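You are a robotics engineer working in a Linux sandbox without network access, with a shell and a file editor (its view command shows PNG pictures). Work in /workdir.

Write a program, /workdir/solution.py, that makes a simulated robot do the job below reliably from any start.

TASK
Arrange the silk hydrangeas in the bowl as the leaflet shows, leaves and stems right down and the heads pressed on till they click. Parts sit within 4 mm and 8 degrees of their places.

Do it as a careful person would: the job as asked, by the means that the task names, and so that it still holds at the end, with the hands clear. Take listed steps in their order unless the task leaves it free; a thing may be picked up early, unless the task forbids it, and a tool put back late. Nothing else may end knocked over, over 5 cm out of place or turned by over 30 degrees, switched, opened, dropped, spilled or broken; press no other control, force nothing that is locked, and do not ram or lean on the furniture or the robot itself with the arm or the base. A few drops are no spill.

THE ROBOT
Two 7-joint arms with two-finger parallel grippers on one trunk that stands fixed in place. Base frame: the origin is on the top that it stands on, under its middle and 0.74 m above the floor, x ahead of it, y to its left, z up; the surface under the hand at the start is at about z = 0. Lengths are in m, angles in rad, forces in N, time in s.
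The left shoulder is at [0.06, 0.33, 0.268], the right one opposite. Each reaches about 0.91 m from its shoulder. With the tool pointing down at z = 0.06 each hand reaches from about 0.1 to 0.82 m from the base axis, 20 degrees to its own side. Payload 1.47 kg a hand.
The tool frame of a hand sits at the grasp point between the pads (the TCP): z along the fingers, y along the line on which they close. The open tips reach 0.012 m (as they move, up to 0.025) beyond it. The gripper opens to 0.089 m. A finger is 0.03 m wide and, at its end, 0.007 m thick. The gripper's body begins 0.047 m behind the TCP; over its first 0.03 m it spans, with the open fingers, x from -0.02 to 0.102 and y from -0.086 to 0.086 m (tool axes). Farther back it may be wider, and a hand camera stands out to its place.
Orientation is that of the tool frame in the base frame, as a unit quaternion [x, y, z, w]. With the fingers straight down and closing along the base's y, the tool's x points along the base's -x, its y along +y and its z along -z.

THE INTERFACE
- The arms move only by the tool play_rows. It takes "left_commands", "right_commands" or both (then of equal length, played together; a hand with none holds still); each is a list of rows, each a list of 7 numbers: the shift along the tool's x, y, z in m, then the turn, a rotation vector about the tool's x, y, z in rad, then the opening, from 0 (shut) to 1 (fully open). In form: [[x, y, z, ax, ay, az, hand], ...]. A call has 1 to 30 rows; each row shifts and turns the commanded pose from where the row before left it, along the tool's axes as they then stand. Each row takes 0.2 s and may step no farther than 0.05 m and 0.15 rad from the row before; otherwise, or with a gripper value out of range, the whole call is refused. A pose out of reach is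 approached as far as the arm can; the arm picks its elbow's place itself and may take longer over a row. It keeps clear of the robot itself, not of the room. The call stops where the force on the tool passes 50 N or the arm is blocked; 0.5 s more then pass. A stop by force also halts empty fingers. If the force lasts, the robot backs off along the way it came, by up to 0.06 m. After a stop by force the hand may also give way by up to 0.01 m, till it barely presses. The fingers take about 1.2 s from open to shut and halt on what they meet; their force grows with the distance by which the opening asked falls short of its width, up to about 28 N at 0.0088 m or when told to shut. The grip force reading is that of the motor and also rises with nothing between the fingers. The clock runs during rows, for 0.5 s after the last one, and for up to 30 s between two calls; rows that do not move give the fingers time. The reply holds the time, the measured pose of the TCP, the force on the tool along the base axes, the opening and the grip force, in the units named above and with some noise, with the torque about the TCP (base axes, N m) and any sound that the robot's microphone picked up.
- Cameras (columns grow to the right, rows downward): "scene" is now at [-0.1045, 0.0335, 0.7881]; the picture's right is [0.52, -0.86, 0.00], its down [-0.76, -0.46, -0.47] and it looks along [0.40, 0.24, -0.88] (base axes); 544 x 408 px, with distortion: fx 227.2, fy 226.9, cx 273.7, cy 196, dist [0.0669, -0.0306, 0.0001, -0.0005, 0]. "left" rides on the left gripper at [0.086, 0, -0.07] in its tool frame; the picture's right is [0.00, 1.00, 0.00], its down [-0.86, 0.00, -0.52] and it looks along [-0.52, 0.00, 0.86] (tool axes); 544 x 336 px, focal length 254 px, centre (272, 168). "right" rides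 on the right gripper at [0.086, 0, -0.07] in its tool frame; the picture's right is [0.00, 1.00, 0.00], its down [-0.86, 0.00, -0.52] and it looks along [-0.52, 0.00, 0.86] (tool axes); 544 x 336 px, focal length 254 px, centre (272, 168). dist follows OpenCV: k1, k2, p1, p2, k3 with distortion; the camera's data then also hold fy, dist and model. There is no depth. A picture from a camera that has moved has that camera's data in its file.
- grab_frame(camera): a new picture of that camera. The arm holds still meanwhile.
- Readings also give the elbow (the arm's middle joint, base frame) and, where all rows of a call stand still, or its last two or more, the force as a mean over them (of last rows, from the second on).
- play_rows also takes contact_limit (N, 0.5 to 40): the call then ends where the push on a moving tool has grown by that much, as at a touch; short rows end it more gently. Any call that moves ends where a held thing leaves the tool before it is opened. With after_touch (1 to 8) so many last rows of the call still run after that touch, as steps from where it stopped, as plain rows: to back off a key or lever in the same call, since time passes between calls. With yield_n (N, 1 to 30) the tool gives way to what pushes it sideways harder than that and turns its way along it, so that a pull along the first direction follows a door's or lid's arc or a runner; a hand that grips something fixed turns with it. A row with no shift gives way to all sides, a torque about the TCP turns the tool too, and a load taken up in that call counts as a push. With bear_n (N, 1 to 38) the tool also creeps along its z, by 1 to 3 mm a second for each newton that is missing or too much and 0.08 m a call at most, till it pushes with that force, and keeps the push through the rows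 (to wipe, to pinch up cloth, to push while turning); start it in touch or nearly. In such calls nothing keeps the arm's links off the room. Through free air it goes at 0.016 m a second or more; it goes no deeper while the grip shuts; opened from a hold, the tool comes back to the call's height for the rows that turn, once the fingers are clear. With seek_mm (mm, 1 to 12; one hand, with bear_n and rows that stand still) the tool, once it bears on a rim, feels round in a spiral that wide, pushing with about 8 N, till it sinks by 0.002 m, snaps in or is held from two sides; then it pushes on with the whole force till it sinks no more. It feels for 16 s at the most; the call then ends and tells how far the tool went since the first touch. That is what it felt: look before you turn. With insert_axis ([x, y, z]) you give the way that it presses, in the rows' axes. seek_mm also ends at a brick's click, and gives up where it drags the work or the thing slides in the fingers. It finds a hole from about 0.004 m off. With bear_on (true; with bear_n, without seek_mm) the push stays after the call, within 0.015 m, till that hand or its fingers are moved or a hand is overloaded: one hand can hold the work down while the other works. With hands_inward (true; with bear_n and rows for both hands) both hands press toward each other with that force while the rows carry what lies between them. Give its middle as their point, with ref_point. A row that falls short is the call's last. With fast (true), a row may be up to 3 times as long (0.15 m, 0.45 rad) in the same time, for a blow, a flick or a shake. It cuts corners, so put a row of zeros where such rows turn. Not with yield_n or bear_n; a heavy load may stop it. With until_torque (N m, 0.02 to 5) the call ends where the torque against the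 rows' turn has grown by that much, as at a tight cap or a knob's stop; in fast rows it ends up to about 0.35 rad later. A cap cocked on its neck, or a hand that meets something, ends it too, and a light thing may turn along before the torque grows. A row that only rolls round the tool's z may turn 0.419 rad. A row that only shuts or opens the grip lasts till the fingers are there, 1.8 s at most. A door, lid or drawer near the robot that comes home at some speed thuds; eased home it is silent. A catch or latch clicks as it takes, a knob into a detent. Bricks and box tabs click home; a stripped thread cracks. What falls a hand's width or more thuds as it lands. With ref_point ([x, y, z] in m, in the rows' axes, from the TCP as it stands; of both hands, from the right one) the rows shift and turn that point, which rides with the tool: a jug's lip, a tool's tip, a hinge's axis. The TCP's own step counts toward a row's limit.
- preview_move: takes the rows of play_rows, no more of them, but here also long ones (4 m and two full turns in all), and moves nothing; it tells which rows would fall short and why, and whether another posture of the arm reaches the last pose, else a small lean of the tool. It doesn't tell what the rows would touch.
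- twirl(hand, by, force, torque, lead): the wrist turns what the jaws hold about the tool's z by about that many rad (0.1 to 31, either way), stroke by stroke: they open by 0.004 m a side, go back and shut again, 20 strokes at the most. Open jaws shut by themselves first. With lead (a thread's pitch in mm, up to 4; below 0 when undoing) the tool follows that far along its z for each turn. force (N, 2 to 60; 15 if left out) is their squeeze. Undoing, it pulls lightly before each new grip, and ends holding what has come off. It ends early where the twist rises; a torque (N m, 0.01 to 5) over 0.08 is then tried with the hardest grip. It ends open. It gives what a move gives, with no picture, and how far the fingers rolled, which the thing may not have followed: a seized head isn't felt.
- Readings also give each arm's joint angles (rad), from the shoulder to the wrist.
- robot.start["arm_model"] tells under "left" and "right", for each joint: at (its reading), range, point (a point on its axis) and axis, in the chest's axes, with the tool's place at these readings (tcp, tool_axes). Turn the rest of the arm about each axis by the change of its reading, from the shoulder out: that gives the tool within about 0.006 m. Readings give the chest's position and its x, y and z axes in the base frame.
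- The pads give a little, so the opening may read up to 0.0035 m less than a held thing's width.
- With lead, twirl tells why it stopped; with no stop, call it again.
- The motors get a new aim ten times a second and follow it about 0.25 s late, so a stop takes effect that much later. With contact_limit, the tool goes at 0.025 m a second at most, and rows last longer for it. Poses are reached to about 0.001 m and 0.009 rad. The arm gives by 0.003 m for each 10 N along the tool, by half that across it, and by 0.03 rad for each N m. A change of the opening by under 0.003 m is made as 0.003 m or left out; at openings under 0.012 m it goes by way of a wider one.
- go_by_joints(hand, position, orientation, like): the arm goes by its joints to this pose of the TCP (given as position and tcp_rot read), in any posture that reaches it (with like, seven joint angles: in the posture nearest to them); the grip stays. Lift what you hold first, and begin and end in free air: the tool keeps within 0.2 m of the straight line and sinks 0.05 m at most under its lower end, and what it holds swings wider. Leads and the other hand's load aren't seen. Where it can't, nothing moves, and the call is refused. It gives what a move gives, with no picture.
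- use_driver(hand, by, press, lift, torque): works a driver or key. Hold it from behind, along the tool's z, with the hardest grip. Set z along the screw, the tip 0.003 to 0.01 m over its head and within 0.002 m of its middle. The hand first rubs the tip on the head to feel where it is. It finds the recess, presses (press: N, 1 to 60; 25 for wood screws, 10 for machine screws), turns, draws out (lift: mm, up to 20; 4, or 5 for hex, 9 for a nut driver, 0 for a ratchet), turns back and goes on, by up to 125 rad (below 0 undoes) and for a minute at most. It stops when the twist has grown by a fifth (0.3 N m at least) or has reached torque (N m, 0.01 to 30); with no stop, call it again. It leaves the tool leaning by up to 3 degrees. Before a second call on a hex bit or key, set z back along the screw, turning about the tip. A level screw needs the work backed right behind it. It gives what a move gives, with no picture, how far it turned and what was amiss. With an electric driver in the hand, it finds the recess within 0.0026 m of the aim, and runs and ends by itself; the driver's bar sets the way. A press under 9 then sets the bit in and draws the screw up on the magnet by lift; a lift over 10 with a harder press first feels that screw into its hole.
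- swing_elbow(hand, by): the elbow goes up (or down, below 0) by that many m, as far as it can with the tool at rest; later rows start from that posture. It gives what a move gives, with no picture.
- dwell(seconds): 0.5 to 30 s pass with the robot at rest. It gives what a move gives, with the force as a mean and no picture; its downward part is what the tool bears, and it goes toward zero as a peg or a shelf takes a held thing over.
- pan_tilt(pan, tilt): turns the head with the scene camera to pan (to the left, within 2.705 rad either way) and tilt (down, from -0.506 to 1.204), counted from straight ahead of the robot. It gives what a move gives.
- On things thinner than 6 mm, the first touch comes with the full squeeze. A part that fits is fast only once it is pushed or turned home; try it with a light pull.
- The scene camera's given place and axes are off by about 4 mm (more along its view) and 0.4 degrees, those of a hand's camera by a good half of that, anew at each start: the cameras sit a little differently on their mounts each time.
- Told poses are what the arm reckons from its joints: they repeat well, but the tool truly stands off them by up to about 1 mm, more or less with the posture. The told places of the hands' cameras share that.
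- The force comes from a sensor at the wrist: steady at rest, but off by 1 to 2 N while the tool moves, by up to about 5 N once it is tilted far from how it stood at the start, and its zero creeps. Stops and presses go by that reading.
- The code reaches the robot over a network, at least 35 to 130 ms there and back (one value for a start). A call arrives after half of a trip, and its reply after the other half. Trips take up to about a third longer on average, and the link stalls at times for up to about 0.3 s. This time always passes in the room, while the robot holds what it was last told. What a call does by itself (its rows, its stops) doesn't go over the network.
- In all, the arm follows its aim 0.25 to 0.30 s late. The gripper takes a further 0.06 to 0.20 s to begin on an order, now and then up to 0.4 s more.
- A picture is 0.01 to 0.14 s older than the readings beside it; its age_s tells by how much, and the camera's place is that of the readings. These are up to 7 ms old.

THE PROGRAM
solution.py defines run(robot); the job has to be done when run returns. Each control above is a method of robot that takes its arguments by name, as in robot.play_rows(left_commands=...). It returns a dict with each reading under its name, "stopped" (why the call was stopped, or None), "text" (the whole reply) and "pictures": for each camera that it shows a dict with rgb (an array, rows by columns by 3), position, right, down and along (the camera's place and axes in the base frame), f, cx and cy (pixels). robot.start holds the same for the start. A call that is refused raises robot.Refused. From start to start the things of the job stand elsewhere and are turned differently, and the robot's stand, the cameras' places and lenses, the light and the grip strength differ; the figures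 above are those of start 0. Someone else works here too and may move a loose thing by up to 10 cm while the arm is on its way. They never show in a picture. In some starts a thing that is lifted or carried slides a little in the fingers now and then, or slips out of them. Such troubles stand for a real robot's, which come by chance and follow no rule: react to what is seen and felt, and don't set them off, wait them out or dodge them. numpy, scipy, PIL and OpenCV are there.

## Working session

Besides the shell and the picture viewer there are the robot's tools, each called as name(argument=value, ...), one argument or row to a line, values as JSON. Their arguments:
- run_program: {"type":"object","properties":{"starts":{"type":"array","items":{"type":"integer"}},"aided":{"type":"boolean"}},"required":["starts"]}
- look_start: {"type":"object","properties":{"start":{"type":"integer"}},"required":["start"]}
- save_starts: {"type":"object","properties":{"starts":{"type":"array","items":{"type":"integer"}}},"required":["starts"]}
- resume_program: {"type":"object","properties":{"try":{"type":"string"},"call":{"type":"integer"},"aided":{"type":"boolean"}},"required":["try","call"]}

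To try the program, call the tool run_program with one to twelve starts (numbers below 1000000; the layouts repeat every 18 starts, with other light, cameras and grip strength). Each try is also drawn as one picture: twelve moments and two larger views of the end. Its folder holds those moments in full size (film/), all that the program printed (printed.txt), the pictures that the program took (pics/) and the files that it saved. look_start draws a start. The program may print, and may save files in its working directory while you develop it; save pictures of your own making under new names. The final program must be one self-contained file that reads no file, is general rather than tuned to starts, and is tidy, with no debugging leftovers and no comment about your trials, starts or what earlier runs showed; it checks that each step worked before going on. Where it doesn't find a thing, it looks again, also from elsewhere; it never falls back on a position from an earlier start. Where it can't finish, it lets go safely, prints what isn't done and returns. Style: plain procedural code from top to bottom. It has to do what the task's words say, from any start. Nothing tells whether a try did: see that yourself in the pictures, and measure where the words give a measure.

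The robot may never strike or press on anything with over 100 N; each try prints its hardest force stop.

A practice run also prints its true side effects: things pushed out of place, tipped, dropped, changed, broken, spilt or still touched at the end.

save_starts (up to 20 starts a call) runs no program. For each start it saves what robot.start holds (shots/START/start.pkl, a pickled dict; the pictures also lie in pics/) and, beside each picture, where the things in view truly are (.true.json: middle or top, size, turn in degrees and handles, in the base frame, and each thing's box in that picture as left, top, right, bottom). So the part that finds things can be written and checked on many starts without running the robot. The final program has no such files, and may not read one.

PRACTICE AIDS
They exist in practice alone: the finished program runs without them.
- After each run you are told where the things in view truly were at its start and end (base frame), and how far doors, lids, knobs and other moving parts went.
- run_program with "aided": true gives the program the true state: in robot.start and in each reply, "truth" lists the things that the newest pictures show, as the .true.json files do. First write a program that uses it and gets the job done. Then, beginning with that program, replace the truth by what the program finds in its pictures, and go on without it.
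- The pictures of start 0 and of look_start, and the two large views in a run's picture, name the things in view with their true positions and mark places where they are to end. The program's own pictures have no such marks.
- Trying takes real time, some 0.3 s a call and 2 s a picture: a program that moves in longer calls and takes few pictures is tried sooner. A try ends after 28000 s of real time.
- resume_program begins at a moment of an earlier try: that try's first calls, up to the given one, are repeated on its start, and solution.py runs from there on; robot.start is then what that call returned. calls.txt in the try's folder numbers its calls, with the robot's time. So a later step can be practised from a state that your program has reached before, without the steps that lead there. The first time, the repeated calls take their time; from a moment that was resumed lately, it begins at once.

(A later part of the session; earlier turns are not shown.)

```bash
cd /workdir; cat src/c_vision.py src/d_search.py
```

```text
# ---------------------------------------------------------------- vision
# A view is a hand camera's picture with the pose of its tool, the hands that may hide things in it, and its lens:
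# what has been learnt of that camera (its mount, its arm's offset and its colour cast).

RAGGEDNESS = 1.6 * MM  # of a head's petals; its outline is matched in steps of this size instead of pixels
FOAM_CHROMA = np.array([-0.11, -0.52])
MOUNT = frame((0.0858, 0, -0.07)) @ turn('y', -31.12) @ turn('z', 90)


def camera(view):
    return view.lens.offset @ view.tool @ view.lens.mount


def project(view, points):
    local = apply(inverse(camera(view)), points)
    return view.f * local[..., :2] / np.maximum(local[..., 2:], 0.005) + view.centre


def colours_at(view, pixels):
    """The picture's colours at these pixel positions; nan outside it."""
    grid = pixels.astype(np.float32).reshape(-1, pixels.shape[-2], 2)
    colours = cv2.remap(view.rgb, grid, None, cv2.INTER_LINEAR).astype(np.float32)
    colours[(abs(grid - view.centre) > view.centre - 1.5).any(-1)] = np.nan
    return colours.reshape(pixels.shape[:-1] + (3,))


def chroma(view, colours):
    """Log ratios red/green and blue/green."""
    return np.log((colours[..., ::2] + 4) / (colours[..., 1:2] + 4)) - view.lens.cast.astype(np.float32)


def likeness(view, colour, colours):
    """How much these colours are the named one: about 1 on the part and 0 beside it."""
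    red, blue = np.moveaxis(chroma(view, colours), -1, 0)
    if colour == 'green':
        return np.clip(-1.5 * red - 0.85 * blue, -0.1, 1.3)
    if colour == 'dark':
        return np.clip(1.5 - colours[..., 1] / 70, 0, 1)
    if colour == 'blue':
        return np.clip((blue - red) / 0.55, 0, 1)
    if colour == 'pink':
        return np.clip((red + 0.7 * blue) / 0.65, 0, 1)
    return np.clip(1.5 - np.hypot(red - 0.02, 0.6 * (blue + 0.1)) / 0.1, 0, 1) * np.clip(colours[..., 1] / 50 - 1, 0, 1)


def colour_map(view, colour):
    return likeness(view, colour, cv2.GaussianBlur(view.rgb.astype(np.float32), (0, 0), 0.6))


def hidden(view, points):
    """Which of these points lie behind a hand."""
    behind = np.zeros(len(points), bool)
    for pose, boxes in view.hands:
        eye, ends = apply(inverse(pose), camera(view)[:3, 3]), apply(inverse(pose), points)
        crossings = (boxes - eye) / (ends - eye + 1e-9)[:, None, None]
        enter, leave = crossings.min(2).max(-1), crossings.max(2).min(-1)
        behind |= ((enter < leave) & (enter > 0) & (enter < 1)).any(1)
    return behind


def find_edges(view, colour, edges, pose, reach):
    """Match an outline to steps of that colour up to reach pixels away.

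    Returns the outline's points in view, their outward directions and places in the picture, and which had a match."""
    eye = apply(inverse(pose), camera(view)[:3, 3])
    facing = np.einsum('nkj,nj->nk', edges[:, 1:], edges[:, 0] - eye)
    outline = np.flatnonzero(facing[:, 0] * facing[:, 1] < 0)
    if colour != 'dark':
        outline = outline[~hidden(view, apply(pose, edges[outline, 0]))]
    points, normals = edges[outline, 0], np.einsum('nk,nkj->nj', abs(facing[outline, ::-1]), edges[outline, 1:])
    outward = unit((normals @ pose[:3, :3].T @ camera(view)[:3, :3])[:, :2])
    pixels = project(view, apply(pose, points))
    if not len(points):
        return points, outward, pixels, np.zeros(0, bool)
    grain = 1 if colour in ('green', 'dark') else max(1, RAGGEDNESS * view.f / np.linalg.norm(eye))
    offsets = np.arange(-2 * reach - 6, 2 * reach + 7) / 2
    lines = pixels[:, None] + grain * offsets[:, None] * outward[:, None]
    along = grain * outward[:, None, ::-1] * (0.7, -0.7)
    colours = (colours_at(view, lines + along) + colours_at(view, lines - along)) / 2
    windows = np.lib.stride_tricks.sliding_window_view(likeness(view, colour, colours), 13, axis=1)
    inside, outside = windows[..., 2:5].mean(-1), windows[..., 8:11].mean(-1)
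    strength = np.nan_to_num((inside - outside) * (inside > 0.35))
    rows, best = np.arange(len(points)), np.argmax(strength * (1 - 0.4 * abs(offsets[6:-6]) / reach), 1)
    colours = np.nan_to_num(colours[rows[:, None], best[:, None] + np.arange(1, 12)])
    inner, outer = colours[:, :2].mean(1), colours[:, -2:].mean(1)
    contrast = inner - outer
    share = np.einsum('nkc,nc->nk', colours[:, 2:-2] - outer[:, None], contrast) / ((contrast ** 2).sum(1)[:, None] + 1)
    offset = offsets[best + 6] + (np.clip(share, 0, 1).sum(1) - 3.5) / 2
    found = (strength[rows, best] > 0.18) & (np.linalg.norm(contrast, axis=1) > 10)
    seen = np.isfinite(windows[:, 2 * reach, 6])
    return points[seen], outward[seen] / grain, (pixels + grain * offset[:, None] * outward)[seen], found[seen]


def misses(view, pose, points, outward, pixels):
    return ((project(view, apply(pose, points)) - pixels) * outward).sum(1)


def fit(pieces, pose, views, slack, about=None, reaches=(6, 4, 2, 2)):
    """Refine a pose until the pieces' outline lies on the edges in the views.

    slack is how far the pose may plausibly be off (mm, degrees), in its own axes or in those of the frame about.
    Returns the pose and its support: the share of the outline that has an edge under it."""
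    prior = pose if about is None else about
    inside, pose, support = inverse(prior) @ pose, prior, 0.0
    pieces = [(colour, moved(inside, edges)) for colour, edges in pieces]
    firmness = np.diag(1 / np.r_[np.multiply(slack[:3], MM), np.radians(slack[3:])] ** 2)
    for reach in reaches:
        slopes, errors, outline = [], [], 0
        for view, (colour, edges) in product(views, pieces):
            points, outward, pixels, found = find_edges(view, colour, edges, pose, reach)
            outline += len(points)
            points, outward, pixels = points[found], outward[found], pixels[found]
            to_camera = inverse(camera(view)) @ pose
            local = apply(to_camera, points)
            pull = np.c_[outward, -(outward * local[:, :2]).sum(1) / local[:, 2]] * view.f / local[:, 2:]
            pull = pull @ to_camera[:3, :3]
            slopes.append(np.c_[pull, np.cross(points, pull)])
            errors.append(misses(view, pose, points, outward, pixels))
        slopes, errors, step = np.vstack(slopes), np.concatenate(errors), np.zeros(6)
        for _ in range(5):
            weights = 0.5 / (1 + ((errors + slopes @ step) / (0.35 * reach)) ** 2) ** 2
            step = -np.linalg.solve(slopes.T * weights @ slopes + firmness,
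                                    slopes.T @ (weights * errors) + firmness @ untwist(inverse(prior) @ pose))
        pose = pose @ twist(step)
        support = np.sum(abs(errors + slopes @ step) < 1.2) / (outline + 8)
    return pose @ inside, support


def level_slice(view, image, corner, step, size):
    """The image laid on a level plane, as a grid indexed [x, y] that starts at corner."""
    local = inverse(camera(view))
    lens = np.array([[view.f, 0, view.centre[0]], [0, view.f, view.centre[1]], [0, 0, 1]])
    warp = lens @ np.c_[local[:3, 1] * step, local[:3, 0] * step, apply(local, corner)]
    return cv2.warpPerspective(image, warp, size[::-1], flags=cv2.INTER_LINEAR | cv2.WARP_INVERSE_MAP, borderValue=np.nan)


def find_foam(views):
    """The most foam-like green disc on the table, and how well it matches."""
    step, corner = 4 * MM, np.array([0.0, -0.6, 0.0])
    disc = (np.hypot(*np.mgrid[-26:27, -26:27]) * step < FOAM_RADIUS).astype(np.float32)
    maps = [colour_map(view, 'green') for view in views]
    grain = (np.indices((200, 360)).sum(0) % 2 * 0.1).astype(np.float32)  # keeps blank areas from matching
    best = (0.0, None)
    for corner[2] in np.arange(0.04, 0.13, 0.004):
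        slices = np.array([level_slice(view, image, corner, step, (200, 360)) for view, image in zip(views, maps)])
        mean = np.nansum(slices, 0) / np.maximum(np.isfinite(slices).sum(0), 1).astype(np.float32)
        _, match, _, (column, row) = cv2.minMaxLoc(cv2.matchTemplate(mean + grain, disc, cv2.TM_CCOEFF_NORMED))
        if match > best[0]:
            best = (match, frame(corner + np.array([row + 26, column + 26, 0]) * step))
    return best[1], best[0]


def balance_colours(view, bowl):
    """Take the camera's colour cast from the foam."""
    pixels = project(view, apply(bowl, np.vstack([ring(60, radius, 0) for radius in (20, 30, 40)])))
    view.lens.cast = view.lens.cast + np.nanmedian(chroma(view, colours_at(view, pixels)), 0) - FOAM_CHROMA


def turn_to_holes(views, bowl):
    """Turn the bowl's pose, by 30 degrees at most, until its holes lie on the dark spots."""
    holes = np.vstack([apply(place, ring(4, 1.5, 0)) for place in SLOTS + HOLES[1:]])
    poses = [bowl @ turn('z', angle) for angle in range(-30, 30)]
    points = np.array([apply(pose, holes) for pose in poses])
    return poses[np.argmin(np.nansum([colours_at(view, project(view, points))[..., 1] for view in views], (0, 2)))]


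def calibrate(views, bowl):
    """Fit the bowl's pose and the cameras' mounts together, to the holes and to each hand's own open fingers.

    The arm of the last view is taken as true. Returns the bowl's pose and the support of the fit."""
    lenses = list({id(view.lens): view.lens for view in views}.values())
    usual = np.tile([2 * MM] * 3 + [0.004] * 3 + [0.6 * MM] * 3, len(lenses))
    usual[-3:] /= 100
    sightings = list(product(views, [('green', HOLE_EDGES), ('dark', finger_edges(FULL_OPENING))]))

    def unpack(x):
        for lens, error in zip(lenses, x[4:].reshape(-1, 9)):
            lens.mount, lens.offset = MOUNT @ twist(error[:6]), frame(error[6:])
        bowl = frame(x[:3]) @ turn('z', np.degrees(x[3]))
        return [bowl if colour == 'green' else view.lens.offset @ view.tool for view, (colour, _) in sightings]

    def residuals(x):
        errors = np.concatenate([misses(view, pose, *match) for (view, _), pose, match in zip(sightings, unpack(x), matches)])
        return np.r_[errors / (1 + (3 * errors / reach) ** 2) ** 0.35 * 0.5, x[4:] / usual]

    x = np.r_[bowl[:3, 3], np.radians(heading(bowl[:3, 0])), np.zeros(len(usual))]
    for reach in (10, 6, 3, 2):
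        found = [find_edges(view, *piece, pose, reach) for (view, piece), pose in zip(sightings, unpack(x))]
        matches = [[column[match[3]] for column in match[:3]] for match in found]
        x = least_squares(residuals, x, x_scale=MM, max_nfev=12).x
    return unpack(x)[0], np.sum(abs(residuals(x)) < 0.4) / (1 + sum(len(match[0]) for match in found))


SURVEY_RADIUS = 0.22
SAFE_HEIGHT = 0.2  # nothing within reach of the work stands higher


def surface(part):
    return apply(part.pose, np.vstack([part.shape.core] + [edges[::2, 0] for _, edges in part.shape.pieces]))


def silhouette(view, points):
    """A mask of the picture that covers these points."""
    mask = np.zeros(view.rgb.shape[:2], np.uint8)
    if apply(inverse(camera(view)), points)[:, 2].min() > 0.005:
        hull = cv2.convexHull(project(view, points).round().astype(np.int32))
        cv2.polylines(cv2.fillConvexPoly(mask, hull, 1), [hull], True, 1, 4)
    return mask > 0


def masked_map(view, colour, bowl):
    """Where the picture has that colour, leaving out the bowl; nan where a hand is in the way."""
    shares = colour_map(view, colour)
    if colour == 'green':
        shares[silhouette(view, apply(bowl, ring(24, FOAM_RADIUS / MM, 0)))] -= 0.5
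    shares = np.clip((shares - 0.3) / 0.3, 0, 1)
    for pose, boxes in view.hands:
        for box in boxes:
            shares[silhouette(view, apply(pose, corners(box)))] = np.nan
    return shares


def explain(views, maps, part):
    """Take the pixels of a known part out of the maps; anything may lie behind it."""
    for view, shares in zip(views, maps):
        shares[silhouette(view, surface(part)) & (shares > 0.2)] = np.nan


def carve(views, maps, centre):
    """A grid of voxels round centre, each with the share of the views whose maps are set there."""
    corner, step, size = np.r_[np.subtract(centre[:2], SURVEY_RADIUS), 0.0], 2.5 * MM, (176, 176)
    layers = []
    for z in np.arange(0, SAFE_HEIGHT, step):
        slices = np.array([level_slice(view, shares, corner + (0, 0, z), step, size) for view, shares in zip(views, maps)])
        layers.append((np.nansum(slices, 0) / np.maximum(np.isfinite(slices).sum(0), 2.5)).astype(np.float32))
    return Record(share=np.stack(layers, -1), corner=corner, step=step)


def filled(volume, points):
    cells = np.rint((points - volume.corner) / volume.step).astype(np.int32)
    inside = np.clip(cells, 0, np.array(volume.share.shape) - 1)
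    return volume.share[inside[..., 0], inside[..., 1], inside[..., 2]] * (cells == inside).all(-1)


def empty_round(volume, part):
    cells = np.argwhere(volume.share > 0.3)
    taken = cKDTree(surface(part)).query(volume.corner + cells * volume.step, distance_upper_bound=7 * MM)[0] < 1
    volume.share[tuple(cells[taken].T)] = 0


def best_poses(volume, shape, random):
    """Poses that put the shape's core in filled voxels and its halo in empty ones: many guesses, the best polished."""
    seeds = volume.corner + np.argwhere(volume.share > 0.6) * volume.step
    if not len(seeds):
        return []
    points = np.vstack([shape.core, shape.halo]) - shape.middle
    weights = np.r_[np.full(len(shape.core), 1 / len(shape.core)), np.full(len(shape.halo), -0.5 / len(shape.halo))]
    freedom = 0 if shape.kind == 'head' else 1

    def score(rotations, places):
        on_its_pin = (rotations[..., 2, 2] < -0.7) & (shape.kind == 'stem')
        return filled(volume, points @ rotations.swapaxes(-1, -2) + places[..., None, :]) @ weights - on_its_pin

    upright = Rotation.from_rotvec(random.normal(0, 0.1, (4000, 3))) * Rotation.from_euler('z', random.uniform(0, 7, (4000, 1)))
    turns = np.vstack([upright.as_rotvec(), Rotation.from_quat(random.normal(size=(6000, 4))).as_rotvec()])
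    rotations, places = Rotation.from_rotvec(freedom * turns).as_matrix(), random.choice(seeds, len(turns))
    scores = score(rotations, places)
    for count, spread in zip((250, 200, 150, 100, 80, 60, 50, 40), np.geomspace(1, 0.15, 8)):
        keep = np.argsort(-scores)[:count]
        nudges = random.normal(0, spread, (count, 24, 6)) * (np.arange(24) > 0)[:, None]
        turns = Rotation.from_rotvec(0.2 * freedom * nudges[..., 3:].reshape(-1, 3)).as_matrix()
        rotations, places = turns.reshape(count, 24, 3, 3) @ rotations[keep, None], places[keep, None] + 5 * MM * nudges[..., :3]
        scores = score(rotations, places)
        best = (np.arange(count), np.argmax(scores, 1))
        rotations, places, scores = rotations[best], places[best], scores[best]
    poses, ends = [], np.array([(0, 0, 0), shape.middle])
    for index in np.argsort(-scores):
        pose = frame(places[index], rotations[index]) @ frame(-shape.middle)
        if scores[index] > 0.4 and all(abs(apply(pose, ends) - apply(other, ends)).max() > 8 * MM for other in poses):
            poses.append(pose)
    return poses[:4]


def turn_to_socket(pose, views):
    """A head's pose, turned about its middle if the views show its green socket well away from where it should be."""
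    middle, ways = apply(pose, WHITE_HEAD.middle), unit(np.random.default_rng(0).normal(size=(1200, 3)))
    points, votes = middle - 23 * MM * ways, np.zeros(len(ways))
    for view in views:
        in_sight = (ways @ unit(camera(view)[:3, 3] - middle) < 0.15) & ~hidden(view, points)
        votes += in_sight * np.nan_to_num(likeness(view, 'green', colours_at(view, project(view, points))) - 0.55)
    scores = np.array([votes[close].mean() for close in cKDTree(ways).query_ball_point(ways, 0.2)])
    way = ways[np.argmax(scores)]
    if scores.max() < 0.2 or scores[ways @ pose[:3, 2] > 0.97].max() > 0.6 * scores.max():
        return pose
    swing = unit(np.cross(pose[:3, 2], way)) * np.radians(lean(pose, way))
    return twist(np.r_[middle, swing]) @ frame(-middle) @ pose


def refit(shape, pose, views, distance, angle):
    """Fit a part that lies free; a head goes by its ball, which has no turn to show."""
    angle = 0.1 if shape.kind == 'head' else angle
    return fit(shape.pieces[:1], pose, views, [distance] * 3 + [angle] * 3, pose @ frame(shape.middle))


def find_parts(views, shape, count, known, bowl, centre):
    """Up to count parts of this shape that the views agree on, besides the known ones."""
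    if count < 1:
        return []
    maps = [masked_map(view, shape.pieces[0][0], bowl) for view in views]
    for part in known:
        explain(views, maps, part)
    random, found, rejected, volume = np.random.default_rng(0), [], [], carve(views, maps, centre)
    while len(found) < count and len(rejected) < 5:
        poses = best_poses(volume, shape, random)
        if not poses:
            break
        pose, support = max((refit(shape, pose, views, 10, 15) for pose in poses), key=lambda result: result[1])
        part = Record(shape=shape, pose=pose, views=views, support=support)
        if support > 0.45 and filled(volume, apply(pose, shape.core)).mean() > 0.4:
            if shape.kind == 'head':
                part.pose = refit(shape, turn_to_socket(pose, views), views, 3, 0)[0]
            found.append(part)
            explain(views, maps, part)
            volume = carve(views, maps, centre)
            for ghost in rejected:
                empty_round(volume, ghost)
        else:
            rejected.append(Record(shape=shape, pose=poses[0]))
            empty_round(volume, rejected[-1])
    return found
```

```bash
cd /workdir; cat src/e_arms.py src/f_grasps.py
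```

```text
# ---------------------------------------------------------------- arms

OTHER = {'left': 'right', 'right': 'left'}
SIDE = {'left': 1, 'right': -1}

rig = Record()  # the robot, its last reply, and for each hand its commanded pose, opening, lens and load


class Trouble(Exception):
    """A step did not work out, and may be tried again."""


class Blocked(Trouble):
    """A hand could not get to where it was sent."""


class GiveUp(Exception):
    """The job cannot be finished."""


def connect(robot):
    rig.robot, rig.reply, rig.model = robot, robot.start, robot.start['arm_model']
    rig.aim = {hand: tool(hand) for hand in OTHER}
    rig.opening = {hand: FULL_OPENING for hand in OTHER}
    rig.lens = {hand: Record(mount=MOUNT, offset=np.eye(4), cast=np.zeros(2)) for hand in OTHER}
    rig.load = {hand: None for hand in OTHER}


def tool(hand):
    return frame(rig.reply[hand + '_position'], Rotation.from_quat(rig.reply[hand + '_tcp_rot']).as_matrix())


def width(hand):
    return rig.reply[hand + '_opening']


def arm_pose(hand, angles):
    """The tool's pose at these joint angles, and its Jacobian."""
    model, pose, axes, points = rig.model[hand], frame(rig.reply['chest position']), [], []
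    for axis, point, angle in zip(np.array(model['axis']), np.array(model['point']), angles - model['at']):
        axes.append(pose[:3, :3] @ axis)
        points.append(apply(pose, point))
        rotation = cv2.Rodrigues(axis * angle)[0]
        pose = pose @ frame(point - rotation @ point, rotation)
    pose = pose @ frame(model['tcp'], np.transpose(model['tool_axes']))
    return pose, np.c_[np.cross(axes, pose[:3, 3] - points), axes].T


def solve_arm(hand, target):
    """Easy joint angles that put the tool at target, or None."""
    low, high = np.transpose(rig.model[hand]['range']) + [[0.02], [-0.02]]
    angles = np.array([0, -0.4, -0.3 * SIDE[hand], 2.4, 0, 1.1, 0])
    for _ in range(25):
        pose, jacobian = arm_pose(hand, angles)
        error = np.r_[target[:3, 3] - pose[:3, 3], untwist(target @ inverse(pose))[3:]]
        for _ in range(2):
            step = -angles * (0, 0, 0.3, 0, 0.1, 0, 0)
            step += jacobian.T @ np.linalg.solve(jacobian @ jacobian.T + 1e-4 * np.eye(6), error - jacobian @ step)
            jacobian = jacobian * ~((angles >= high) & (step > 0) | (angles <= low) & (step < 0))
        angles = angles + step / max(1, 2 * abs(step).max())
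        angles = np.r_[np.clip(angles[:6], low[:6], high[:6]), (angles[6] + np.pi) % (2 * np.pi) - np.pi]
    fits = np.linalg.norm(error[:3]) < 3 * MM and np.linalg.norm(error[3:]) < 0.02
    return angles if fits and abs(angles[6]) < high[6] - 0.1 and angles[3] > 0.5 else None


def near(a, b, distance, angle):
    return all(np.less(gap(a, b), (distance, angle)))


def take_reply(reply):
    """Keep a move's reply, and notice if a part has slipped out of the fingers."""
    rig.reply = reply
    for hand, part in rig.load.items():
        told = f'({hand} hand): the held thing left' in reply['text']
        if part and (told or width(hand) < part.grasp.width - 5 * MM):
            rig.aim = {each: tool(each) for each in OTHER}
            lose(hand)


def lose(hand):
    part, rig.load[hand] = rig.load[hand], None
    table.lost_at.append(tool(hand)[:3, 3])
    raise Trouble(f'the {part.shape.name} slipped out of the {hand} hand')


def play(hand, poses, step=0.048, **limits):
    """Move the tool through these poses along straight lines. Returns whether it got to the last one."""
    path = [rig.aim[hand]]
    for pose in poses:
        start, count = path[-1], int(np.ceil(max(np.divide(gap(path[-1], pose), (step, 8.3))) - 0.02))
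        path += [between(start, pose, (index + 1) / count) for index in range(count)]
    rows = [untwist(inverse(a) @ b).tolist() + [rig.opening[hand] / FULL_OPENING] for a, b in zip(path, path[1:])]
    for first in range(0, len(rows), 30):
        take_reply(rig.robot.play_rows(**{hand + '_commands': rows[first:first + 30]}, **limits))
        aim = path[min(first + 30, len(rows))]
        if rig.reply['stopped'] or not near(aim, tool(hand), 3 * MM, 2):
            rig.aim[hand] = tool(hand)
            return False
        rig.aim[hand] = between(aim, tool(hand), 0.4)
    return True


def set_opening(hand, opening):
    """Open or shut the fingers where the hand is, and wait for them."""
    rig.opening[hand] = opening
    rig.reply = rig.robot.play_rows(**{hand + '_commands': [[0, 0, 0, 0, 0, 0, opening / FULL_OPENING]]})


def open_wide(hand):
    if width(hand) < FULL_OPENING - 3 * MM:
        set_opening(hand, FULL_OPENING)


def headroom(hand, pose):
    """How far the hand and its load are, at this pose, above everything on the table."""
    points = np.vstack([corners(box) for box in hand_boxes(rig.opening[hand])])
    if rig.load[hand]:
        points = np.vstack([points, apply(inverse(rig.load[hand].hold), rig.load[hand].shape.core)])
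    return apply(pose, points)[:, 2].min() - SAFE_HEIGHT


def raised(hand, pose):
    return shift(z=max(0, -headroom(hand, pose))) @ pose


def make_way(hand, target, room):
    """Move this hand out sideways if the other one needs the room to work at target."""
    lack = room - SIDE[hand] * (tool(hand)[1, 3] - target[1, 3])
    if lack > 0.02:
        above = raised(hand, rig.aim[hand])
        aside = shift(y=SIDE[hand] * lack) @ above
        if solve_arm(hand, aside) is None or not play(hand, [above, aside]):
            travel(hand, shift(0.35, aside[1, 3], 0.3) @ turn('z', 180) @ DOWN, room=0)


def swing(hand, target, goal):
    """Go by the joints to target, where they stand at goal, high enough to clear everything on the way."""
    angles = np.array(rig.reply[hand + '_joint angles'])
    start = raised(hand, rig.aim[hand])
    if start[2, 3] - rig.aim[hand][2, 3] > 5 * MM:
        play(hand, [start])
        angles = np.array(rig.reply[hand + '_joint angles'])
    dip = -min(headroom(hand, arm_pose(hand, way)[0]) for way in np.linspace(angles, goal, 9))
    if dip > 0.012:
        play(hand, [shift(z=dip) @ start])
        target = shift(z=dip) @ target
    try:
        take_reply(rig.robot.go_by_joints(hand=hand, position=target[:3, 3].tolist(), like=goal.tolist(),
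                                          orientation=Rotation.from_matrix(target[:3, :3]).as_quat().tolist()))
    except rig.robot.Refused:
        return False
    arrived = not rig.reply['stopped'] and near(target, tool(hand), 3 * MM, 2)
    rig.aim[hand] = between(target, tool(hand), 0.4 if arrived else 1)
    return arrived


def travel(hand, target, room=0.22):
    """Go to target over the top of everything, after the other hand has made so much room, or more if need be."""
    above = raised(hand, target)
    goal = solve_arm(hand, above)
    if goal is None:
        raise Blocked(f'the {hand} hand cannot reach that far')
    for attempt in range(4):
        if room:
            make_way(OTHER[hand], target, room + 0.06 * attempt)
        if attempt == 3:
            play(hand, [raised(hand, rig.aim[hand]), frame((0.38, SIDE[hand] * 0.33, 0.35), rig.aim[hand][:3, :3])])
        start = raised(hand, rig.aim[hand])
        roll = abs(goal[6] - rig.reply[hand + '_joint angles'][6])
        if near(tool(hand), target, 3 * MM, 2):
            return
        if attempt % 2 == 0 and roll < 2 and near(start, above, 1, 45):
            play(hand, [start, above, target])
        elif swing(hand, above, goal):
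            play(hand, [target])
        if rig.reply['stopped']:
            raise Trouble(f'the {hand} hand was stopped on its way')
        if near(tool(hand), target, 4 * MM, 2):
            return
    raise Blocked(f'the {hand} hand cannot get there')


def viewpoint(point, distance, bearing, pitch):
    """The tool's pose from which its camera looks at point along that bearing, pitched down by so many degrees."""
    return frame(point) @ turn('z', bearing) @ turn('y', pitch + 90) @ turn('z', 90) @ shift(z=-distance) @ inverse(MOUNT)


def view_of(picture, hand):
    axes = np.array([picture['right'], picture['down'], picture['along']]).T
    hands = [(rig.lens[each].offset @ tool(each), hand_boxes(width(each))[:8 if each == hand else None]) for each in OTHER]
    return Record(rgb=picture['rgb'], f=picture['f'], centre=np.array([picture['cx'], picture['cy']]), hands=hands,
                  lens=rig.lens[hand], tool=frame(tool(hand)[:3, 3], axes @ MOUNT[:3, :3].T))


def look(hand):
    return view_of(rig.robot.grab_frame(camera=hand)['pictures'][hand], hand)


# ---------------------------------------------------------------- ways to hold a part

EDGEWISE = frame(rotation=[[0, 0, -1], [-1, 0, 0], [0, 1, 0]])  # comes from +x and closes along z
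SIDEWAYS = turn('y', -90)  # comes from +x and closes along y


def grasp(place, beyond, width, opening, final=False, cost=0):
    """A pinch at place (part frame, tool axes) with the fingertips going beyond it; lengths in mm.

    hold is the tool's pose in the part's frame; a final grasp is one with which the part can be put in."""
    pinch = shift(z=tip_reach(width * MM) - beyond * MM)
    return Record(hold=place @ inverse(pinch), pinch=pinch, width=width * MM, opening=opening * MM, final=final, cost=cost)


def leaf_grasps():
    grasps = [grasp(shift(-4 * MM, 0, 34 * MM) @ turn('y', pivot) @ DOWN, 6, 11, 27, True, abs(pivot) / 20)
              for pivot in (0, -10, 10, -20)]
    for along, bearings in ((0.42, (90, -90, 65, -65)), (0.62, (70, -70, 40, -40)), (0.7, (0,))):
        middle = frame(blade_points(along, 0.4) * (1, 0, 1)) @ turn('y', 33 * along - 6)
        grasps += [grasp(middle @ turn('z', bearing) @ shift(x=12 * MM * along / 0.42 if bearing else 0) @ EDGEWISE @ turn('z', roll),
                         8 + 20 * (along - 0.42), 2, 24, cost=along - 0.42)
                   for bearing in bearings for roll in (0, 180)]
    return grasps + [grasp(shift(z=8 * MM) @ turn('z', roll), 7, 4 if roll % 180 else 11, 26, cost=0.5) for roll in range(0, 360, 90)]


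def stem_grasps(length):
    grasps = [grasp(shift(z=length - 13.5 * MM) @ turn('z', spin) @ DOWN, 15.5, 12, 27, True) for spin in range(0, 360, 30)]
    grasps += [grasp(shift(z=z) @ turn('z', spin) @ SIDEWAYS @ turn('z', roll), 2.5, width, 26, cost=spin % 180 / 200)
               for z, width in ((13 * MM, 7), (length - 12 * MM, 12)) for spin in range(0, 360, 45) for roll in (0, 180)]
    return grasps + [grasp(shift(z=10 * MM) @ turn('z', roll), 10, 7, 26) for roll in range(0, 360, 90)]


def head_grasps():
    centre = shift(z=25 * MM)
    grasps = [grasp(centre @ turn('z', spin) @ DOWN, 5, 52, 66, True) for spin in range(0, 360, 15)]
    return grasps + [grasp(centre @ turn('z', spin) @ turn('y', tilt) @ DOWN @ turn('z', roll), 5, 52, 70)
                     for spin in range(0, 360, 45) for tilt in (90, 135) for roll in range(0, 360, 90)]


GRASPS = {LEAF.name: leaf_grasps()}
GRASPS.update({stem.name: stem_grasps(stem.length) for stem in (LONG_STEM, SHORT_STEM)})
GRASPS.update({head.name: head_grasps() for head in (WHITE_HEAD, BLUE_HEAD, PINK_HEAD)})


def clearance(pose, opening, points):
    """The least distance from a hand to these points; below zero if one lies inside it."""
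    boxes, local = hand_boxes(opening), apply(inverse(pose), points)
    local = local[np.hypot(local[:, 0], local[:, 1]) < 0.14, None]
    outside = np.maximum(boxes[:, 0] - local, local - boxes[:, 1])
    return np.min(np.linalg.norm(np.maximum(outside, 0), axis=-1) + np.minimum(outside.max(-1), 0), initial=0.05)


def hand_points(pose, opening):
    shares = np.indices((3, 3, 4)).reshape(3, -1).T / (2, 2, 3)
    return apply(pose, np.vstack([low + shares * (high - low) for low, high in hand_boxes(opening)]))


def hands_apart(a, a_opening, b, b_opening):
    return min(clearance(a, a_opening, hand_points(b, b_opening)), clearance(b, b_opening, hand_points(a, a_opening)))


def leaves_room(shape, grasp):
    """Whether the other hand can take a final grasp beside this one."""
    return any(hands_apart(grasp.hold, grasp.opening, other.hold, other.opening) > 8 * MM
               for other in GRASPS[shape.name] if other.final)


def meeting_place(holds):
    """A pose for a part, in the air, at which both hands can reach their holds on it; None if there is none."""
    left, right = holds['left'][:3, 2], holds['right'][:3, 2]
    across = unit(right - left)
    up = unit(np.cross(across, np.cross(across, left + right + 0.01 * holds['left'][:3, 0])))
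    level = frame(rotation=[np.cross(across, up), across, up]) @ frame(-(holds['left'][:3, 3] + holds['right'][:3, 3]) / 2)
    for swing in (0, 30, -30, 60, -60, 90, -90, 135, -135, 180):
        for yaw in (0, 25, -25):
            pose = shift(0.38, 0, 0.2) @ turn('z', yaw) @ turn('y', swing) @ level
            for hand in OTHER:
                pose = raised(hand, pose @ holds[hand]) @ inverse(holds[hand])
            if all(lean(pose @ hold) > 75 and solve_arm(hand, pose @ hold) is not None
                   and solve_arm(hand, pose @ hold @ shift(z=-0.08)) is not None for hand, hold in holds.items()):
                return pose
    return None
```

```bash
cd /workdir; cat src/g_table.py src/i_job.py
```

```text
# ---------------------------------------------------------------- what is where

BOWL_BEARINGS = {'left': (295, 200, 100), 'right': (250, 160, 70)}
LEAST_SUPPORT = {'leaf': 0.5, 'stem': 0.2, 'head': 0.35}  # of a seated part in plain view

table = Record()  # the bowl's pose, its seats, the loose parts known, and where picks failed or parts were lost


def leaflet_stages():
    """The seats in the leaflet's order: what goes there, its pose in the bowl, and how deep it goes in."""
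    def seats(shape, places, height, depth):
        return [Record(shape=shape, place=place @ shift(z=height * MM), depth=depth * MM,
                       filled=False, clicked=False, called_off=False, attempts=0) for place in places]

    centre, far, far_left, near_left, nearest, near_right, far_right = HOLES
    return [seats(LEAF, [SLOTS[index] for index in (2, 3, 1, 4, 0, 5)], -20, 20),
            seats(LONG_STEM, [centre], -27.5, 27.5) + seats(SHORT_STEM, HOLES[1:], -27.5, 27.5),
            seats(WHITE_HEAD, [nearest, far_left, far_right], 29.5, 12)
            + seats(BLUE_HEAD, [far, near_left, near_right], 29.5, 12) + seats(PINK_HEAD, [centre], 65.5, 12)]


def seated_parts():
    return [Record(shape=seat.shape, pose=table.bowl @ seat.place) for seat in table.seats if seat.filled]


def holder():
    return next((hand for hand in OTHER if rig.load[hand]), None)


def obstacles(but=None):
    """Points on the bowl and on all parts that stand somewhere."""
    bowl = [ring(60, radius, 0) for radius in (20, 40, 55, 70)] + [ring(90, 86, z) for z in (3, -10, -25)] + [ring(60, 70, -45)]
    return np.vstack([apply(table.bowl, np.vstack(bowl))] + [surface(part) for part in table.loose + seated_parts() if part is not but])


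def look_round(hand, centre, distance, bearings):
    """Pictures of centre from several sides; the bearings count from the way that the arm points."""
    open_wide(hand)
    azimuth = heading(centre - np.array(rig.model[hand]['point'][0]))
    poses = [raised(hand, viewpoint(centre, distance, azimuth + bearing, 58)) for bearing in bearings]
    stops = [(solve_arm(hand, pose), pose) for pose in poses]
    stops = sorted(((angles[6], pose) for angles, pose in stops if angles is not None), key=lambda stop: stop[0],
                   reverse=rig.reply[hand + '_joint angles'][6] > 0)
    views = []
    for _, pose in stops:
        with suppress(Blocked):
            travel(hand, pose, room=0.26 if hand == 'left' else 0.36)
            views.append(look(hand))
    return views


def find_bowl():
    """Find the empty bowl and use it to learn how the hands' cameras sit."""
    for hand, y in (('left', 0.3), ('right', 0.0), ('left', 0.55), ('right', -0.3)):
        bowl, match = find_foam(look_round(hand, np.array([0.35, y, 0.05]), 0.36, [295]))
        if match < 0.5:
            continue
        left, right = (look_round(each, bowl[:3, 3], 0.23, BOWL_BEARINGS[each]) for each in ('left', 'right'))
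        bowl, match = find_foam(right + left)
        if match < 0.6 or len(right) < 2 or len(left) < 2:
            continue
        balance_colours(right[0], bowl)
        balance_colours(left[0], bowl)
        table.bowl, support = calibrate(right + left, turn_to_holes(right + left, bowl))
        if support > 0.6:
            return
    raise GiveUp('the bowl was not found')


def fit_bowl(guess, views, slack, reaches):
    """Fit the bowl, with all that it holds, as it stands on the table."""
    pieces = [('green', np.vstack([HOLE_EDGES, FOAM_EDGES]))]
    for seat in table.seats:
        if seat.filled and seat.shape.kind != 'stem':
            colour, edges = seat.shape.pieces[0]
            pieces.append((colour, moved(seat.place, edges)))
    return fit(pieces, guess, views, (slack, slack, 0.1, 0.1, 0.1, slack), reaches=reaches)


def bowl_in_place(view):
    seen, support = fit_bowl(table.bowl, [view], 1.5, (4, 2))
    return support > 0.35 - 0.009 * len(seated_parts()) and near(seen, table.bowl, 3 * MM, 2)


def sits_in(seat, pose):
    goal, mouth = table.bowl @ seat.place, (0, 0, max(seat.depth, 0.02))
    angle = gap(goal, pose)[1] if seat.shape is LEAF else lean(pose)
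    return np.linalg.norm(apply(pose, mouth) - apply(goal, mouth)) < 4 * MM and angle < 7.5


def check_seat(seat, views, in_view=1.0):
    """Take a seat as empty, and as a place to search, unless the views show its part sitting right."""
    colour, edges = seat.shape.pieces[0]
    goal, buried = table.bowl @ seat.place, 0 if seat.shape.kind == 'head' else seat.depth
    pose, support = fit([(colour, edges[edges[:, 0, 2] > buried])], goal, views,
                        [1.5] * 3 + [3 if buried else 0.1] * 3, goal @ shift(z=buried))
    seat.filled = support > in_view * LEAST_SUPPORT[seat.shape.kind] and sits_in(seat, pose)
    if not seat.filled:
        table.lost_at.append(goal[:3, 3])


def check_bowl():
    """Look at the bowl from all sides, follow it if it has moved, and check the parts in it."""
    hand = 'right' if holder() == 'left' else 'left'
    views = look_round(hand, table.bowl[:3, 3], 0.27, BOWL_BEARINGS[hand])
    if len(views) < 2:
        raise Trouble('the bowl cannot be looked at')
    guesses, (foam, match) = [table.bowl], find_foam(views)
    if match > 0.3:
        guesses.append(turn_to_holes(views, frame((*foam[:2, 3], table.bowl[2, 3]), table.bowl[:3, :3])))
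    seen, support = max((fit_bowl(guess, views, 5, (10, 6, 3, 2)) for guess in guesses), key=lambda result: result[1])
    if support < 0.18:
        raise Trouble('the bowl is not to be seen')
    start = table.bowl if near(seen, table.bowl, 2 * MM, 1.5) else seen
    table.bowl = fit([('green', HOLE_EDGES)], start, views, (0.5, 0.5, 0.1, 0.1, 0.1, 0.5), reaches=(3, 2))[0]
    crowded = any(part.shape.kind == 'head' for part in seated_parts())
    for seat in table.seats:
        if seat.filled and not (crowded and seat.shape.kind == 'stem'):
            check_seat(seat, views, 0.5 if crowded else 1)


def survey(centre):
    """Look at a stretch of the table from all sides and list anew the loose parts that lie there."""
    hand = 'right' if centre[1] < 0.15 else 'left'
    views = look_round(hand, np.r_[centre[:2], 0.04], 0.31, (45, 135, 225, 315))
    if len(views) < 2:
        return
    table.loose = [part for part in table.loose
                   if abs(apply(part.pose, part.shape.middle) - centre)[:2].max() > SURVEY_RADIUS - 0.04]
    for shape in (LEAF, LONG_STEM, SHORT_STEM, PINK_HEAD, BLUE_HEAD, WHITE_HEAD):
        empty = [seat for seat in table.seats if seat.shape is shape and not seat.filled]
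        for part in find_parts(views, shape, len(empty) - len(loose(shape)), table.loose + seated_parts(), table.bowl, centre):
            seat = next((seat for seat in empty if sits_in(seat, part.pose) and (seat.clicked or shape.kind != 'head')), None)
            if seat:
                seat.filled = True
            else:
                table.loose.append(part)


def loose(shape):
    return [part for part in table.loose if part.shape is shape]


def search(seat):
    """Survey the places where parts were lost, then the likeliest others, until a part for this seat is known."""
    while table.lost_at:
        place = table.lost_at.pop()
        table.lost_at = [other for other in table.lost_at if np.linalg.norm((other - place)[:2]) > 0.1]
        survey(place)
    offsets = [(0.06, -0.32), (0.04, 0.3), (0.03, 0), (0.15, -0.4), (-0.08, -0.3), (0.15, 0.1), (-0.08, 0.4), (0.15, 0.45), (0.05, -0.6)]
    if seat.shape.kind == 'head':
        offsets[:2] = offsets[1::-1]
    while not seat.filled and not loose(seat.shape):
        if not offsets:
            raise GiveUp(f'no loose {seat.shape.name} was found')
        survey(table.bowl[:3, 3] + (*offsets.pop(0), 0))


# ---------------------------------------------------------------- the job

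def work_on(seat):
    """One attempt to fill a seat, going on from wherever the last one ended."""
    if holder() and rig.load[holder()].shape is not seat.shape:
        set_down(holder())
    if not holder():
        search(seat)
        if seat.filled:
            return
        pick_up(seat)
    hand, sides = holder(), 1 if seat.attempts == 1 else 2
    part = rig.load[hand]
    goal = hand == 'left' and part.grasp.final and choose_goal(seat, part.grasp, part.hold)
    if goal:
        view = inspect(hand, shift(z=SAFE_HEIGHT - goal.pose[2, 3]) @ goal.pose @ part.hold, sides)
        goal = choose_goal(seat, part.grasp, part.hold)
    else:
        inspect(hand, shift(0.36, 0.1 * SIDE[hand], SAFE_HEIGHT + 0.04) @ turn('z', 205) @ DOWN, sides)
    if goal:
        put_in(seat, goal.pose, view)
    else:
        hand_over(hand, seat)


def fill(seats):
    """Work on the first empty one of these seats until a look round the bowl shows them all filled."""
    for _ in range(20 * len(seats)):
        seat = next((seat for seat in seats if not seat.filled), None)
        try:
            if seat is None:
                check_bowl()
                if all(seat.filled for seat in seats):
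                    return
                continue
            seat.attempts += 1
            if seat.attempts > 16:
                break
            if seat.attempts % 5 == 0:
                check_bowl()
            work_on(seat)
        except Trouble as trouble:
            print(f'Trying again: {trouble}.')
    raise GiveUp('there were too many failed attempts')


def withdraw():
    """Put down what is still held and take both hands well clear."""
    if holder():
        set_down(holder())
    for hand in OTHER:
        play(hand, [raised(hand, rig.aim[hand])])
        make_way(hand, table.bowl, 0.3)


def run(robot):
    connect(robot)
    stages = leaflet_stages()
    table.seats = sum(stages, [])
    table.bowl, table.loose, table.lost_at, table.failed_picks = shift(0.3), [], [], []
    try:
        find_bowl()
        for count in range(len(stages)):
            fill(sum(stages[:count + 1], []))
    except (Trouble, GiveUp) as reason:
        print(f'Giving up: {reason}.')
    try:
        withdraw()
    except Trouble as trouble:
        print(f'Could not withdraw: {trouble}.')
    undone = [seat.shape.name for seat in table.seats if not seat.filled]
    print('Not in place: ' + ', '.join(undone) + '.' if undone else 'The arrangement is complete.')
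```

```bash
cd /workdir; cat src/h_handling.py
```

```text
# ---------------------------------------------------------------- handling one part

def square_up(part):
    """Spin a round part's frame about its axis until x points ahead or, where it lies, up."""
    if part.shape.kind != 'leaf':
        way = (0, 0, 1) if 45 < lean(part.pose) < 135 else (1, 0, 0)
        part.pose = part.pose @ turn('z', heading(part.pose[:3, :3].T @ way))


def pick_pose(part, grasp, skew):
    """The tool's pose for a grasp; with a skew, the closing fingers turn the part into line."""
    return part.pose @ grasp.hold @ grasp.pinch @ turn('x', skew) @ inverse(grasp.pinch)


def choose_goal(seat, grasp, hold):
    """How best to seat a part that the left hand holds so: the part's pose in the seat and a cost, or None."""
    points, options = obstacles(), []
    for spin in (0,) if seat.shape is LEAF else range(0, 360, 15):
        goal = table.bowl @ seat.place @ turn('z', spin)
        pose = goal @ hold
        room = clearance(pose, grasp.opening, points)
        if room > 1 * MM and lean(pose, (0, 0, -1)) < 26:
            options.append((max(0, 8 - room / MM) / 4 + angle_between(pose[:3, 0], (1, 0, 0)) / 180, goal))
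    for cost, goal in sorted(options, key=lambda option: option[0]):
        angles = solve_arm('left', goal @ hold)
        if angles is not None:
            return Record(pose=goal, cost=cost + 8 * max(0, angles[3] - 3))
    return None


def choose_pick(seat):
    """The easiest way to pick up a loose part for this seat, or None."""
    shape, options = seat.shape, []
    for part in loose(shape):
        square_up(part)
        for grasp, skew in product(GRASPS[shape.name], (0, -10, 10, -20, 20) if shape is LEAF else (0,)):
            pose = pick_pose(part, grasp, skew)
            tilt = lean(pose, (0, 0, -1))
            if tilt < 50:
                cost = grasp.cost + abs(skew) / 15 + angle_between(pose[:3, 0], (1, 0, 0)) / 180 - pose[1, 3] / 4
                for hand, detour in [('left', 0)] if grasp.final else [('right', 2.5), ('left', 6)]:
                    awkward = tilt / (20 if SIDE[hand] * pose[1, 3] > -0.05 else 13)
                    failures = sum(used == hand and near(pose, tried, 25 * MM, 30) for used, tried in table.failed_picks)
                    options.append((cost + detour + awkward + 2.5 * failures, Record(hand=hand, part=part, grasp=grasp, skew=skew)))
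    best, least = None, np.inf
    for cost, option in sorted(options, key=lambda pair: pair[0]):
        if cost >= least:
            break
        hand, part, grasp = option.hand, option.part, option.grasp
        pose, points = pick_pose(part, grasp, option.skew), obstacles(but=part)
        room = min(clearance(pose @ shift(z=-back), grasp.opening, points) for back in (0, 0.03, 0.06, 0.1))
        height = hand_points(pose, grasp.opening)[:, 2].min() - max(0, surface(part)[:, 2].min())
        cost += max(0, 6 - room / MM) / 3 + max(0, 25 - height / MM) / 15
        if cost >= least or min(room, height) < -2 * MM or hand == 'right' and not leaves_room(shape, grasp):
            continue
        if grasp.final and shape is LEAF:
            goal = choose_goal(seat, grasp, grasp.hold)
            cost += goal.cost if goal else 8
        if cost < least and all(solve_arm(hand, way) is not None for way in (pose, raised(hand, pose @ shift(z=-0.15)))):
            best, least = option, cost
    return best


def forget(part, place):
    table.loose = [other for other in table.loose if other is not part]
    table.lost_at.append(place)


def close_on(hand, grasp):
    """Shut the fingers. Returns whether they hold something of the grasp's width."""
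    set_opening(hand, 0)
    return -4 * MM < width(hand) - grasp.width < 3.5 * MM


def pick_up(seat):
    shape, option = seat.shape, choose_pick(seat)
    if option is None:
        forget(loose(shape)[0], apply(loose(shape)[0].pose, shape.middle))
        raise Trouble(f'there is no way to take the {shape.name}')
    hand, part, grasp = option.hand, option.part, option.grasp
    place = apply(part.pose, shape.middle)
    rig.opening[hand] = grasp.opening
    target = pick_pose(part, grasp, option.skew)
    try:
        travel(hand, target @ shift(z=-0.15))
    except Blocked:
        table.failed_picks.append((hand, target))
        raise
    view = look(hand)
    seen, support = refit(shape, part.pose, [view], 3, 3)
    if support < 0.35 or np.linalg.norm(apply(seen, shape.middle) - place) > 4 * MM:
        forget(part, place)
        raise Trouble(f'the {shape.name} is no longer where it was')
    part.pose = refit(shape, part.pose, part.views + [view], 3, 3)[0]
    square_up(part)
    target = pick_pose(part, grasp, option.skew)
    if play(hand, [target @ shift(z=-0.035)]) and not play(hand, [target], contact_limit=5):
        play(hand, [tool(hand) @ shift(z=-1 * MM)])
    if not (near(tool(hand), target, 5 * MM, 3) and close_on(hand, grasp)):
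        table.failed_picks.append((hand, target))
        forget(part, place)
        release(hand, grasp.opening)
        raise Trouble(f'the {shape.name} was not gripped')
    table.loose = [other for other in table.loose if other is not part]
    rig.load[hand], part.grasp, part.hold = part, grasp, grasp.hold
    draw_back(hand, (8, 18, 32))


def draw_back(hand, steps):
    """Back away along the fingers, by these distances in mm, and rise."""
    path = [rig.aim[hand] @ shift(z=-back * MM) for back in steps]
    play(hand, path + [raised(hand, path[-1])])


def release(hand, opening):
    rig.load[hand] = None
    set_opening(hand, opening)
    draw_back(hand, (15, 50))


def side_view(hand):
    """The other hand's view of this one, corrected by where it shows the nearer finger."""
    view, pose, edges = look(OTHER[hand]), rig.lens[hand].offset @ tool(hand), finger_edges(width(hand))
    nearer = edges[edges[:, 0, 1] * apply(inverse(pose), camera(view)[:3, 3])[1] > 0]
    seen, support = fit([('dark', nearer)], pose, [view], (1.5, 0.1, 1.5, 0.1, 0.3, 0.1), reaches=(4, 2, 2))
    if support > 0.3:
        view.tool = pose @ inverse(seen) @ view.tool
    return view


def fit_hold(hand, views, pivots=range(-70, 71, 10)):
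    """The tool's pose in the frame of the part that it holds, which may have slid or pivoted; and the support.

    For a head that is the support of its socket, which alone tells how it is turned."""
    part, pose = rig.load[hand], rig.lens[hand].offset @ tool(hand)
    pieces, pinch, expected = part.shape.pieces, pose @ part.grasp.pinch, pose @ inverse(part.hold)
    if part.shape.kind == 'head':
        ball = fit(pieces[:1], expected, views, (2, 0.4, 3, 0.1, 0.1, 0.1), pinch)[0]
        seen = fit(pieces, turn_to_socket(ball, views), views, [2, 0.4, 3] + [6 if len(views) > 2 else 2] * 3, pinch, (8, 4, 2, 2))[0]
        return inverse(seen) @ pose, max(fit(pieces[1:], seen, [view], [0.1] * 6, reaches=(2,))[1] for view in views)
    guesses = [pinch @ turn('y', pivot) @ inverse(pinch) @ expected for pivot in pivots]
    seen, support = max((fit(pieces, guess, views, (3, 0.4, 3, 1.5, 5, 1.5), pinch, (10, 6, 3, 2, 2)) for guess in guesses),
                        key=lambda result: result[1] - min(gap(expected, result[0])[1] / 200, 0.08))
    return inverse(seen) @ pose, support


def inspect(hand, pose, sides):
    """Hold the part near that pose of the tool and measure, from so many sides, how it sits in the fingers.

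    The other hand looks about along the line on which they close, so that a pivot shows. Returns the hand's own view."""
    part, other = rig.load[hand], OTHER[hand]
    spot = np.r_[(pose @ inverse(part.hold))[:2, 3], SAFE_HEIGHT - 0.035]
    closing = (SIDE[hand] * heading(pose[:3, 1]) - 17) % 180 + 17
    turned = frame(spot) @ turn('z', SIDE[hand] * (np.clip(closing, 70, 145) - closing)) @ frame(-spot) @ pose
    travel(hand, pose if solve_arm(hand, turned) is None else turned)
    open_wide(other)
    views = []
    for bearing in (90, 125, 70) if closing < 110 else (125, 90, 70):
        with suppress(Blocked):
            travel(other, viewpoint(spot, 0.23, bearing * SIDE[hand], 10), room=0)
            views.append(side_view(hand))
        if len(views) >= sides or views and bearing == 70:
            own = look(hand)
            hold, support = fit_hold(hand, views + [own])
            if support > 0.4 or part.shape.kind == 'head' and not part.grasp.final:
                part.hold = hold
                return own
    if width(hand) < 3 * MM and part.grasp.width < 3 * MM:
        lose(hand)
    set_down(hand)
    raise Trouble(f'the {part.shape.name} in the {hand} hand could not be made out')


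def set_down(hand):
    """Lower what the hand holds onto the place from which it was taken."""
    part = rig.load[hand]
    pose, place = part.pose @ part.hold, apply(part.pose, part.shape.middle)
    if lean(pose, (0, 0, -1)) > 30 or solve_arm(hand, pose) is None:
        pose = frame(place) @ turn('z', 180) @ DOWN
    travel(hand, raised(hand, pose))
    play(hand, [shift(z=-5 * MM) @ pose], contact_limit=4)
    release(hand, part.grasp.opening + 10 * MM)
    table.lost_at.append(place)


def hand_over(giver, seat):
    """Pass the part to the other hand: to the left one in a final grasp, to the right one so as to allow that."""
    part, taker = rig.load[giver], OTHER[giver]
    options = [(hands_apart(part.hold, part.grasp.opening, grasp.hold, grasp.opening), grasp)
               for grasp in GRASPS[part.shape.name] if grasp.final == (taker == 'left')]
    for room, grasp in sorted(options, key=lambda option: option[1].cost - min(option[0] / MM, 15) / 4):
        place = None
        if room > 4 * MM and (choose_goal(seat, grasp, grasp.hold) if grasp.final else leaves_room(part.shape, grasp)):
            place = meeting_place({giver: part.hold, taker: grasp.hold})
        if place is not None:
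            break
    else:
        set_down(giver)
        raise Trouble(f'the {part.shape.name} cannot be passed on as it is held')
    rig.opening[taker] = grasp.opening
    travel(taker, shift(y=0.12 * SIDE[taker]) @ place @ grasp.hold, room=0.3)
    travel(giver, place @ part.hold, room=0)
    play(taker, [place @ grasp.hold @ shift(z=-0.08)])
    planned = part.hold
    part.hold, support = fit_hold(giver, [look(taker), look(giver)])
    target = tool(giver) @ inverse(part.hold) @ grasp.hold
    if support < 0.35 and part.shape.kind != 'head' or not near(planned, part.hold, 12 * MM, 12):
        raise Trouble(f'the {part.shape.name} shifted in the {giver} hand')
    if not (play(taker, [target @ shift(z=-0.035)]) and play(taker, [target], contact_limit=5) and close_on(taker, grasp)):
        release(taker, grasp.opening)
        raise Trouble(f'the {taker} hand missed the {part.shape.name}')
    release(giver, part.grasp.opening + 4 * MM)
    rig.load[taker], part.grasp, part.hold = part, grasp, grasp.hold


def sink(target, force):
    """Lower the left hand until it meets that force. Returns how far above target it stands and whether it clicked."""
    deep = shift(z=-(4 + 0.4 * force) * MM) @ target
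    play('left', [deep], step=4 * MM, contact_limit=force)
    clicked = 'snap' in rig.reply['text']
    if not rig.reply['stopped']:
        rig.aim['left'] = deep
        play('left', [tool('left')], step=0.02)
    return tool('left')[2, 3] - target[2, 3], clicked


def press_on(target):
    """Press the held head until it clicks; if it jams, let it right itself and grip it anew."""
    for force in (22, 32, 32):
        if sink(target, force)[1]:
            return True
        if force > 22:
            set_opening('left', rig.load['left'].grasp.opening)
            play('left', [shift(z=2 * MM) @ target])
            set_opening('left', 0)
    return False


def put_in(seat, goal, view):
    """Seat the part that the left hand holds above it. A doubtful look calls that off, but not twice running."""
    part, wary, seat.called_off = rig.load['left'], not seat.called_off, True
    target = goal @ part.hold
    hover = shift(z=seat.depth + 7 * MM) @ target
    if wary and not bowl_in_place(view):
        check_bowl()
        raise Trouble('the bowl had moved')
    travel('left', shift(z=5 * MM) @ hover, room=0)
    if wary and seat.shape.kind != 'head':
        hold, support = fit_hold('left', [side_view('left'), look('left')], pivots=[0])
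        if support > 0.45 and not near(inverse(hold), inverse(part.hold), 1.8 * MM, 3):
            raise Trouble(f'the {part.shape.name} shifted in the fingers')
    seat.called_off = False
    for _ in range(3):
        play('left', [hover])
        if np.linalg.norm((tool('left') - hover)[:2, 3]) < 0.7 * MM:
            break
        rig.aim['left'] = tool('left')
    high, seat.clicked = sink(target, 7)
    if seat.shape.kind == 'head' and not seat.clicked and -4 * MM < high < 8 * MM:
        seat.clicked = press_on(target)
    if not (seat.clicked if seat.shape.kind == 'head' else abs(high) < 2.2 * MM):
        play('left', [shift(z=rise * MM) @ rig.aim['left'] for rise in (8, 18, 35)])
        if seat.shape.kind == 'head' and high < -4 * MM:
            stem = next(other for other in table.seats if np.allclose(other.place[:2, 3], seat.place[:2, 3]))
            check_seat(stem, [look('right'), look('left')])
        raise Trouble(f'the {part.shape.name} stopped {high / MM:.0f} mm above its seat')
    release('left', part.grasp.opening)
    check_seat(seat, [look('right'), look('left')])
```

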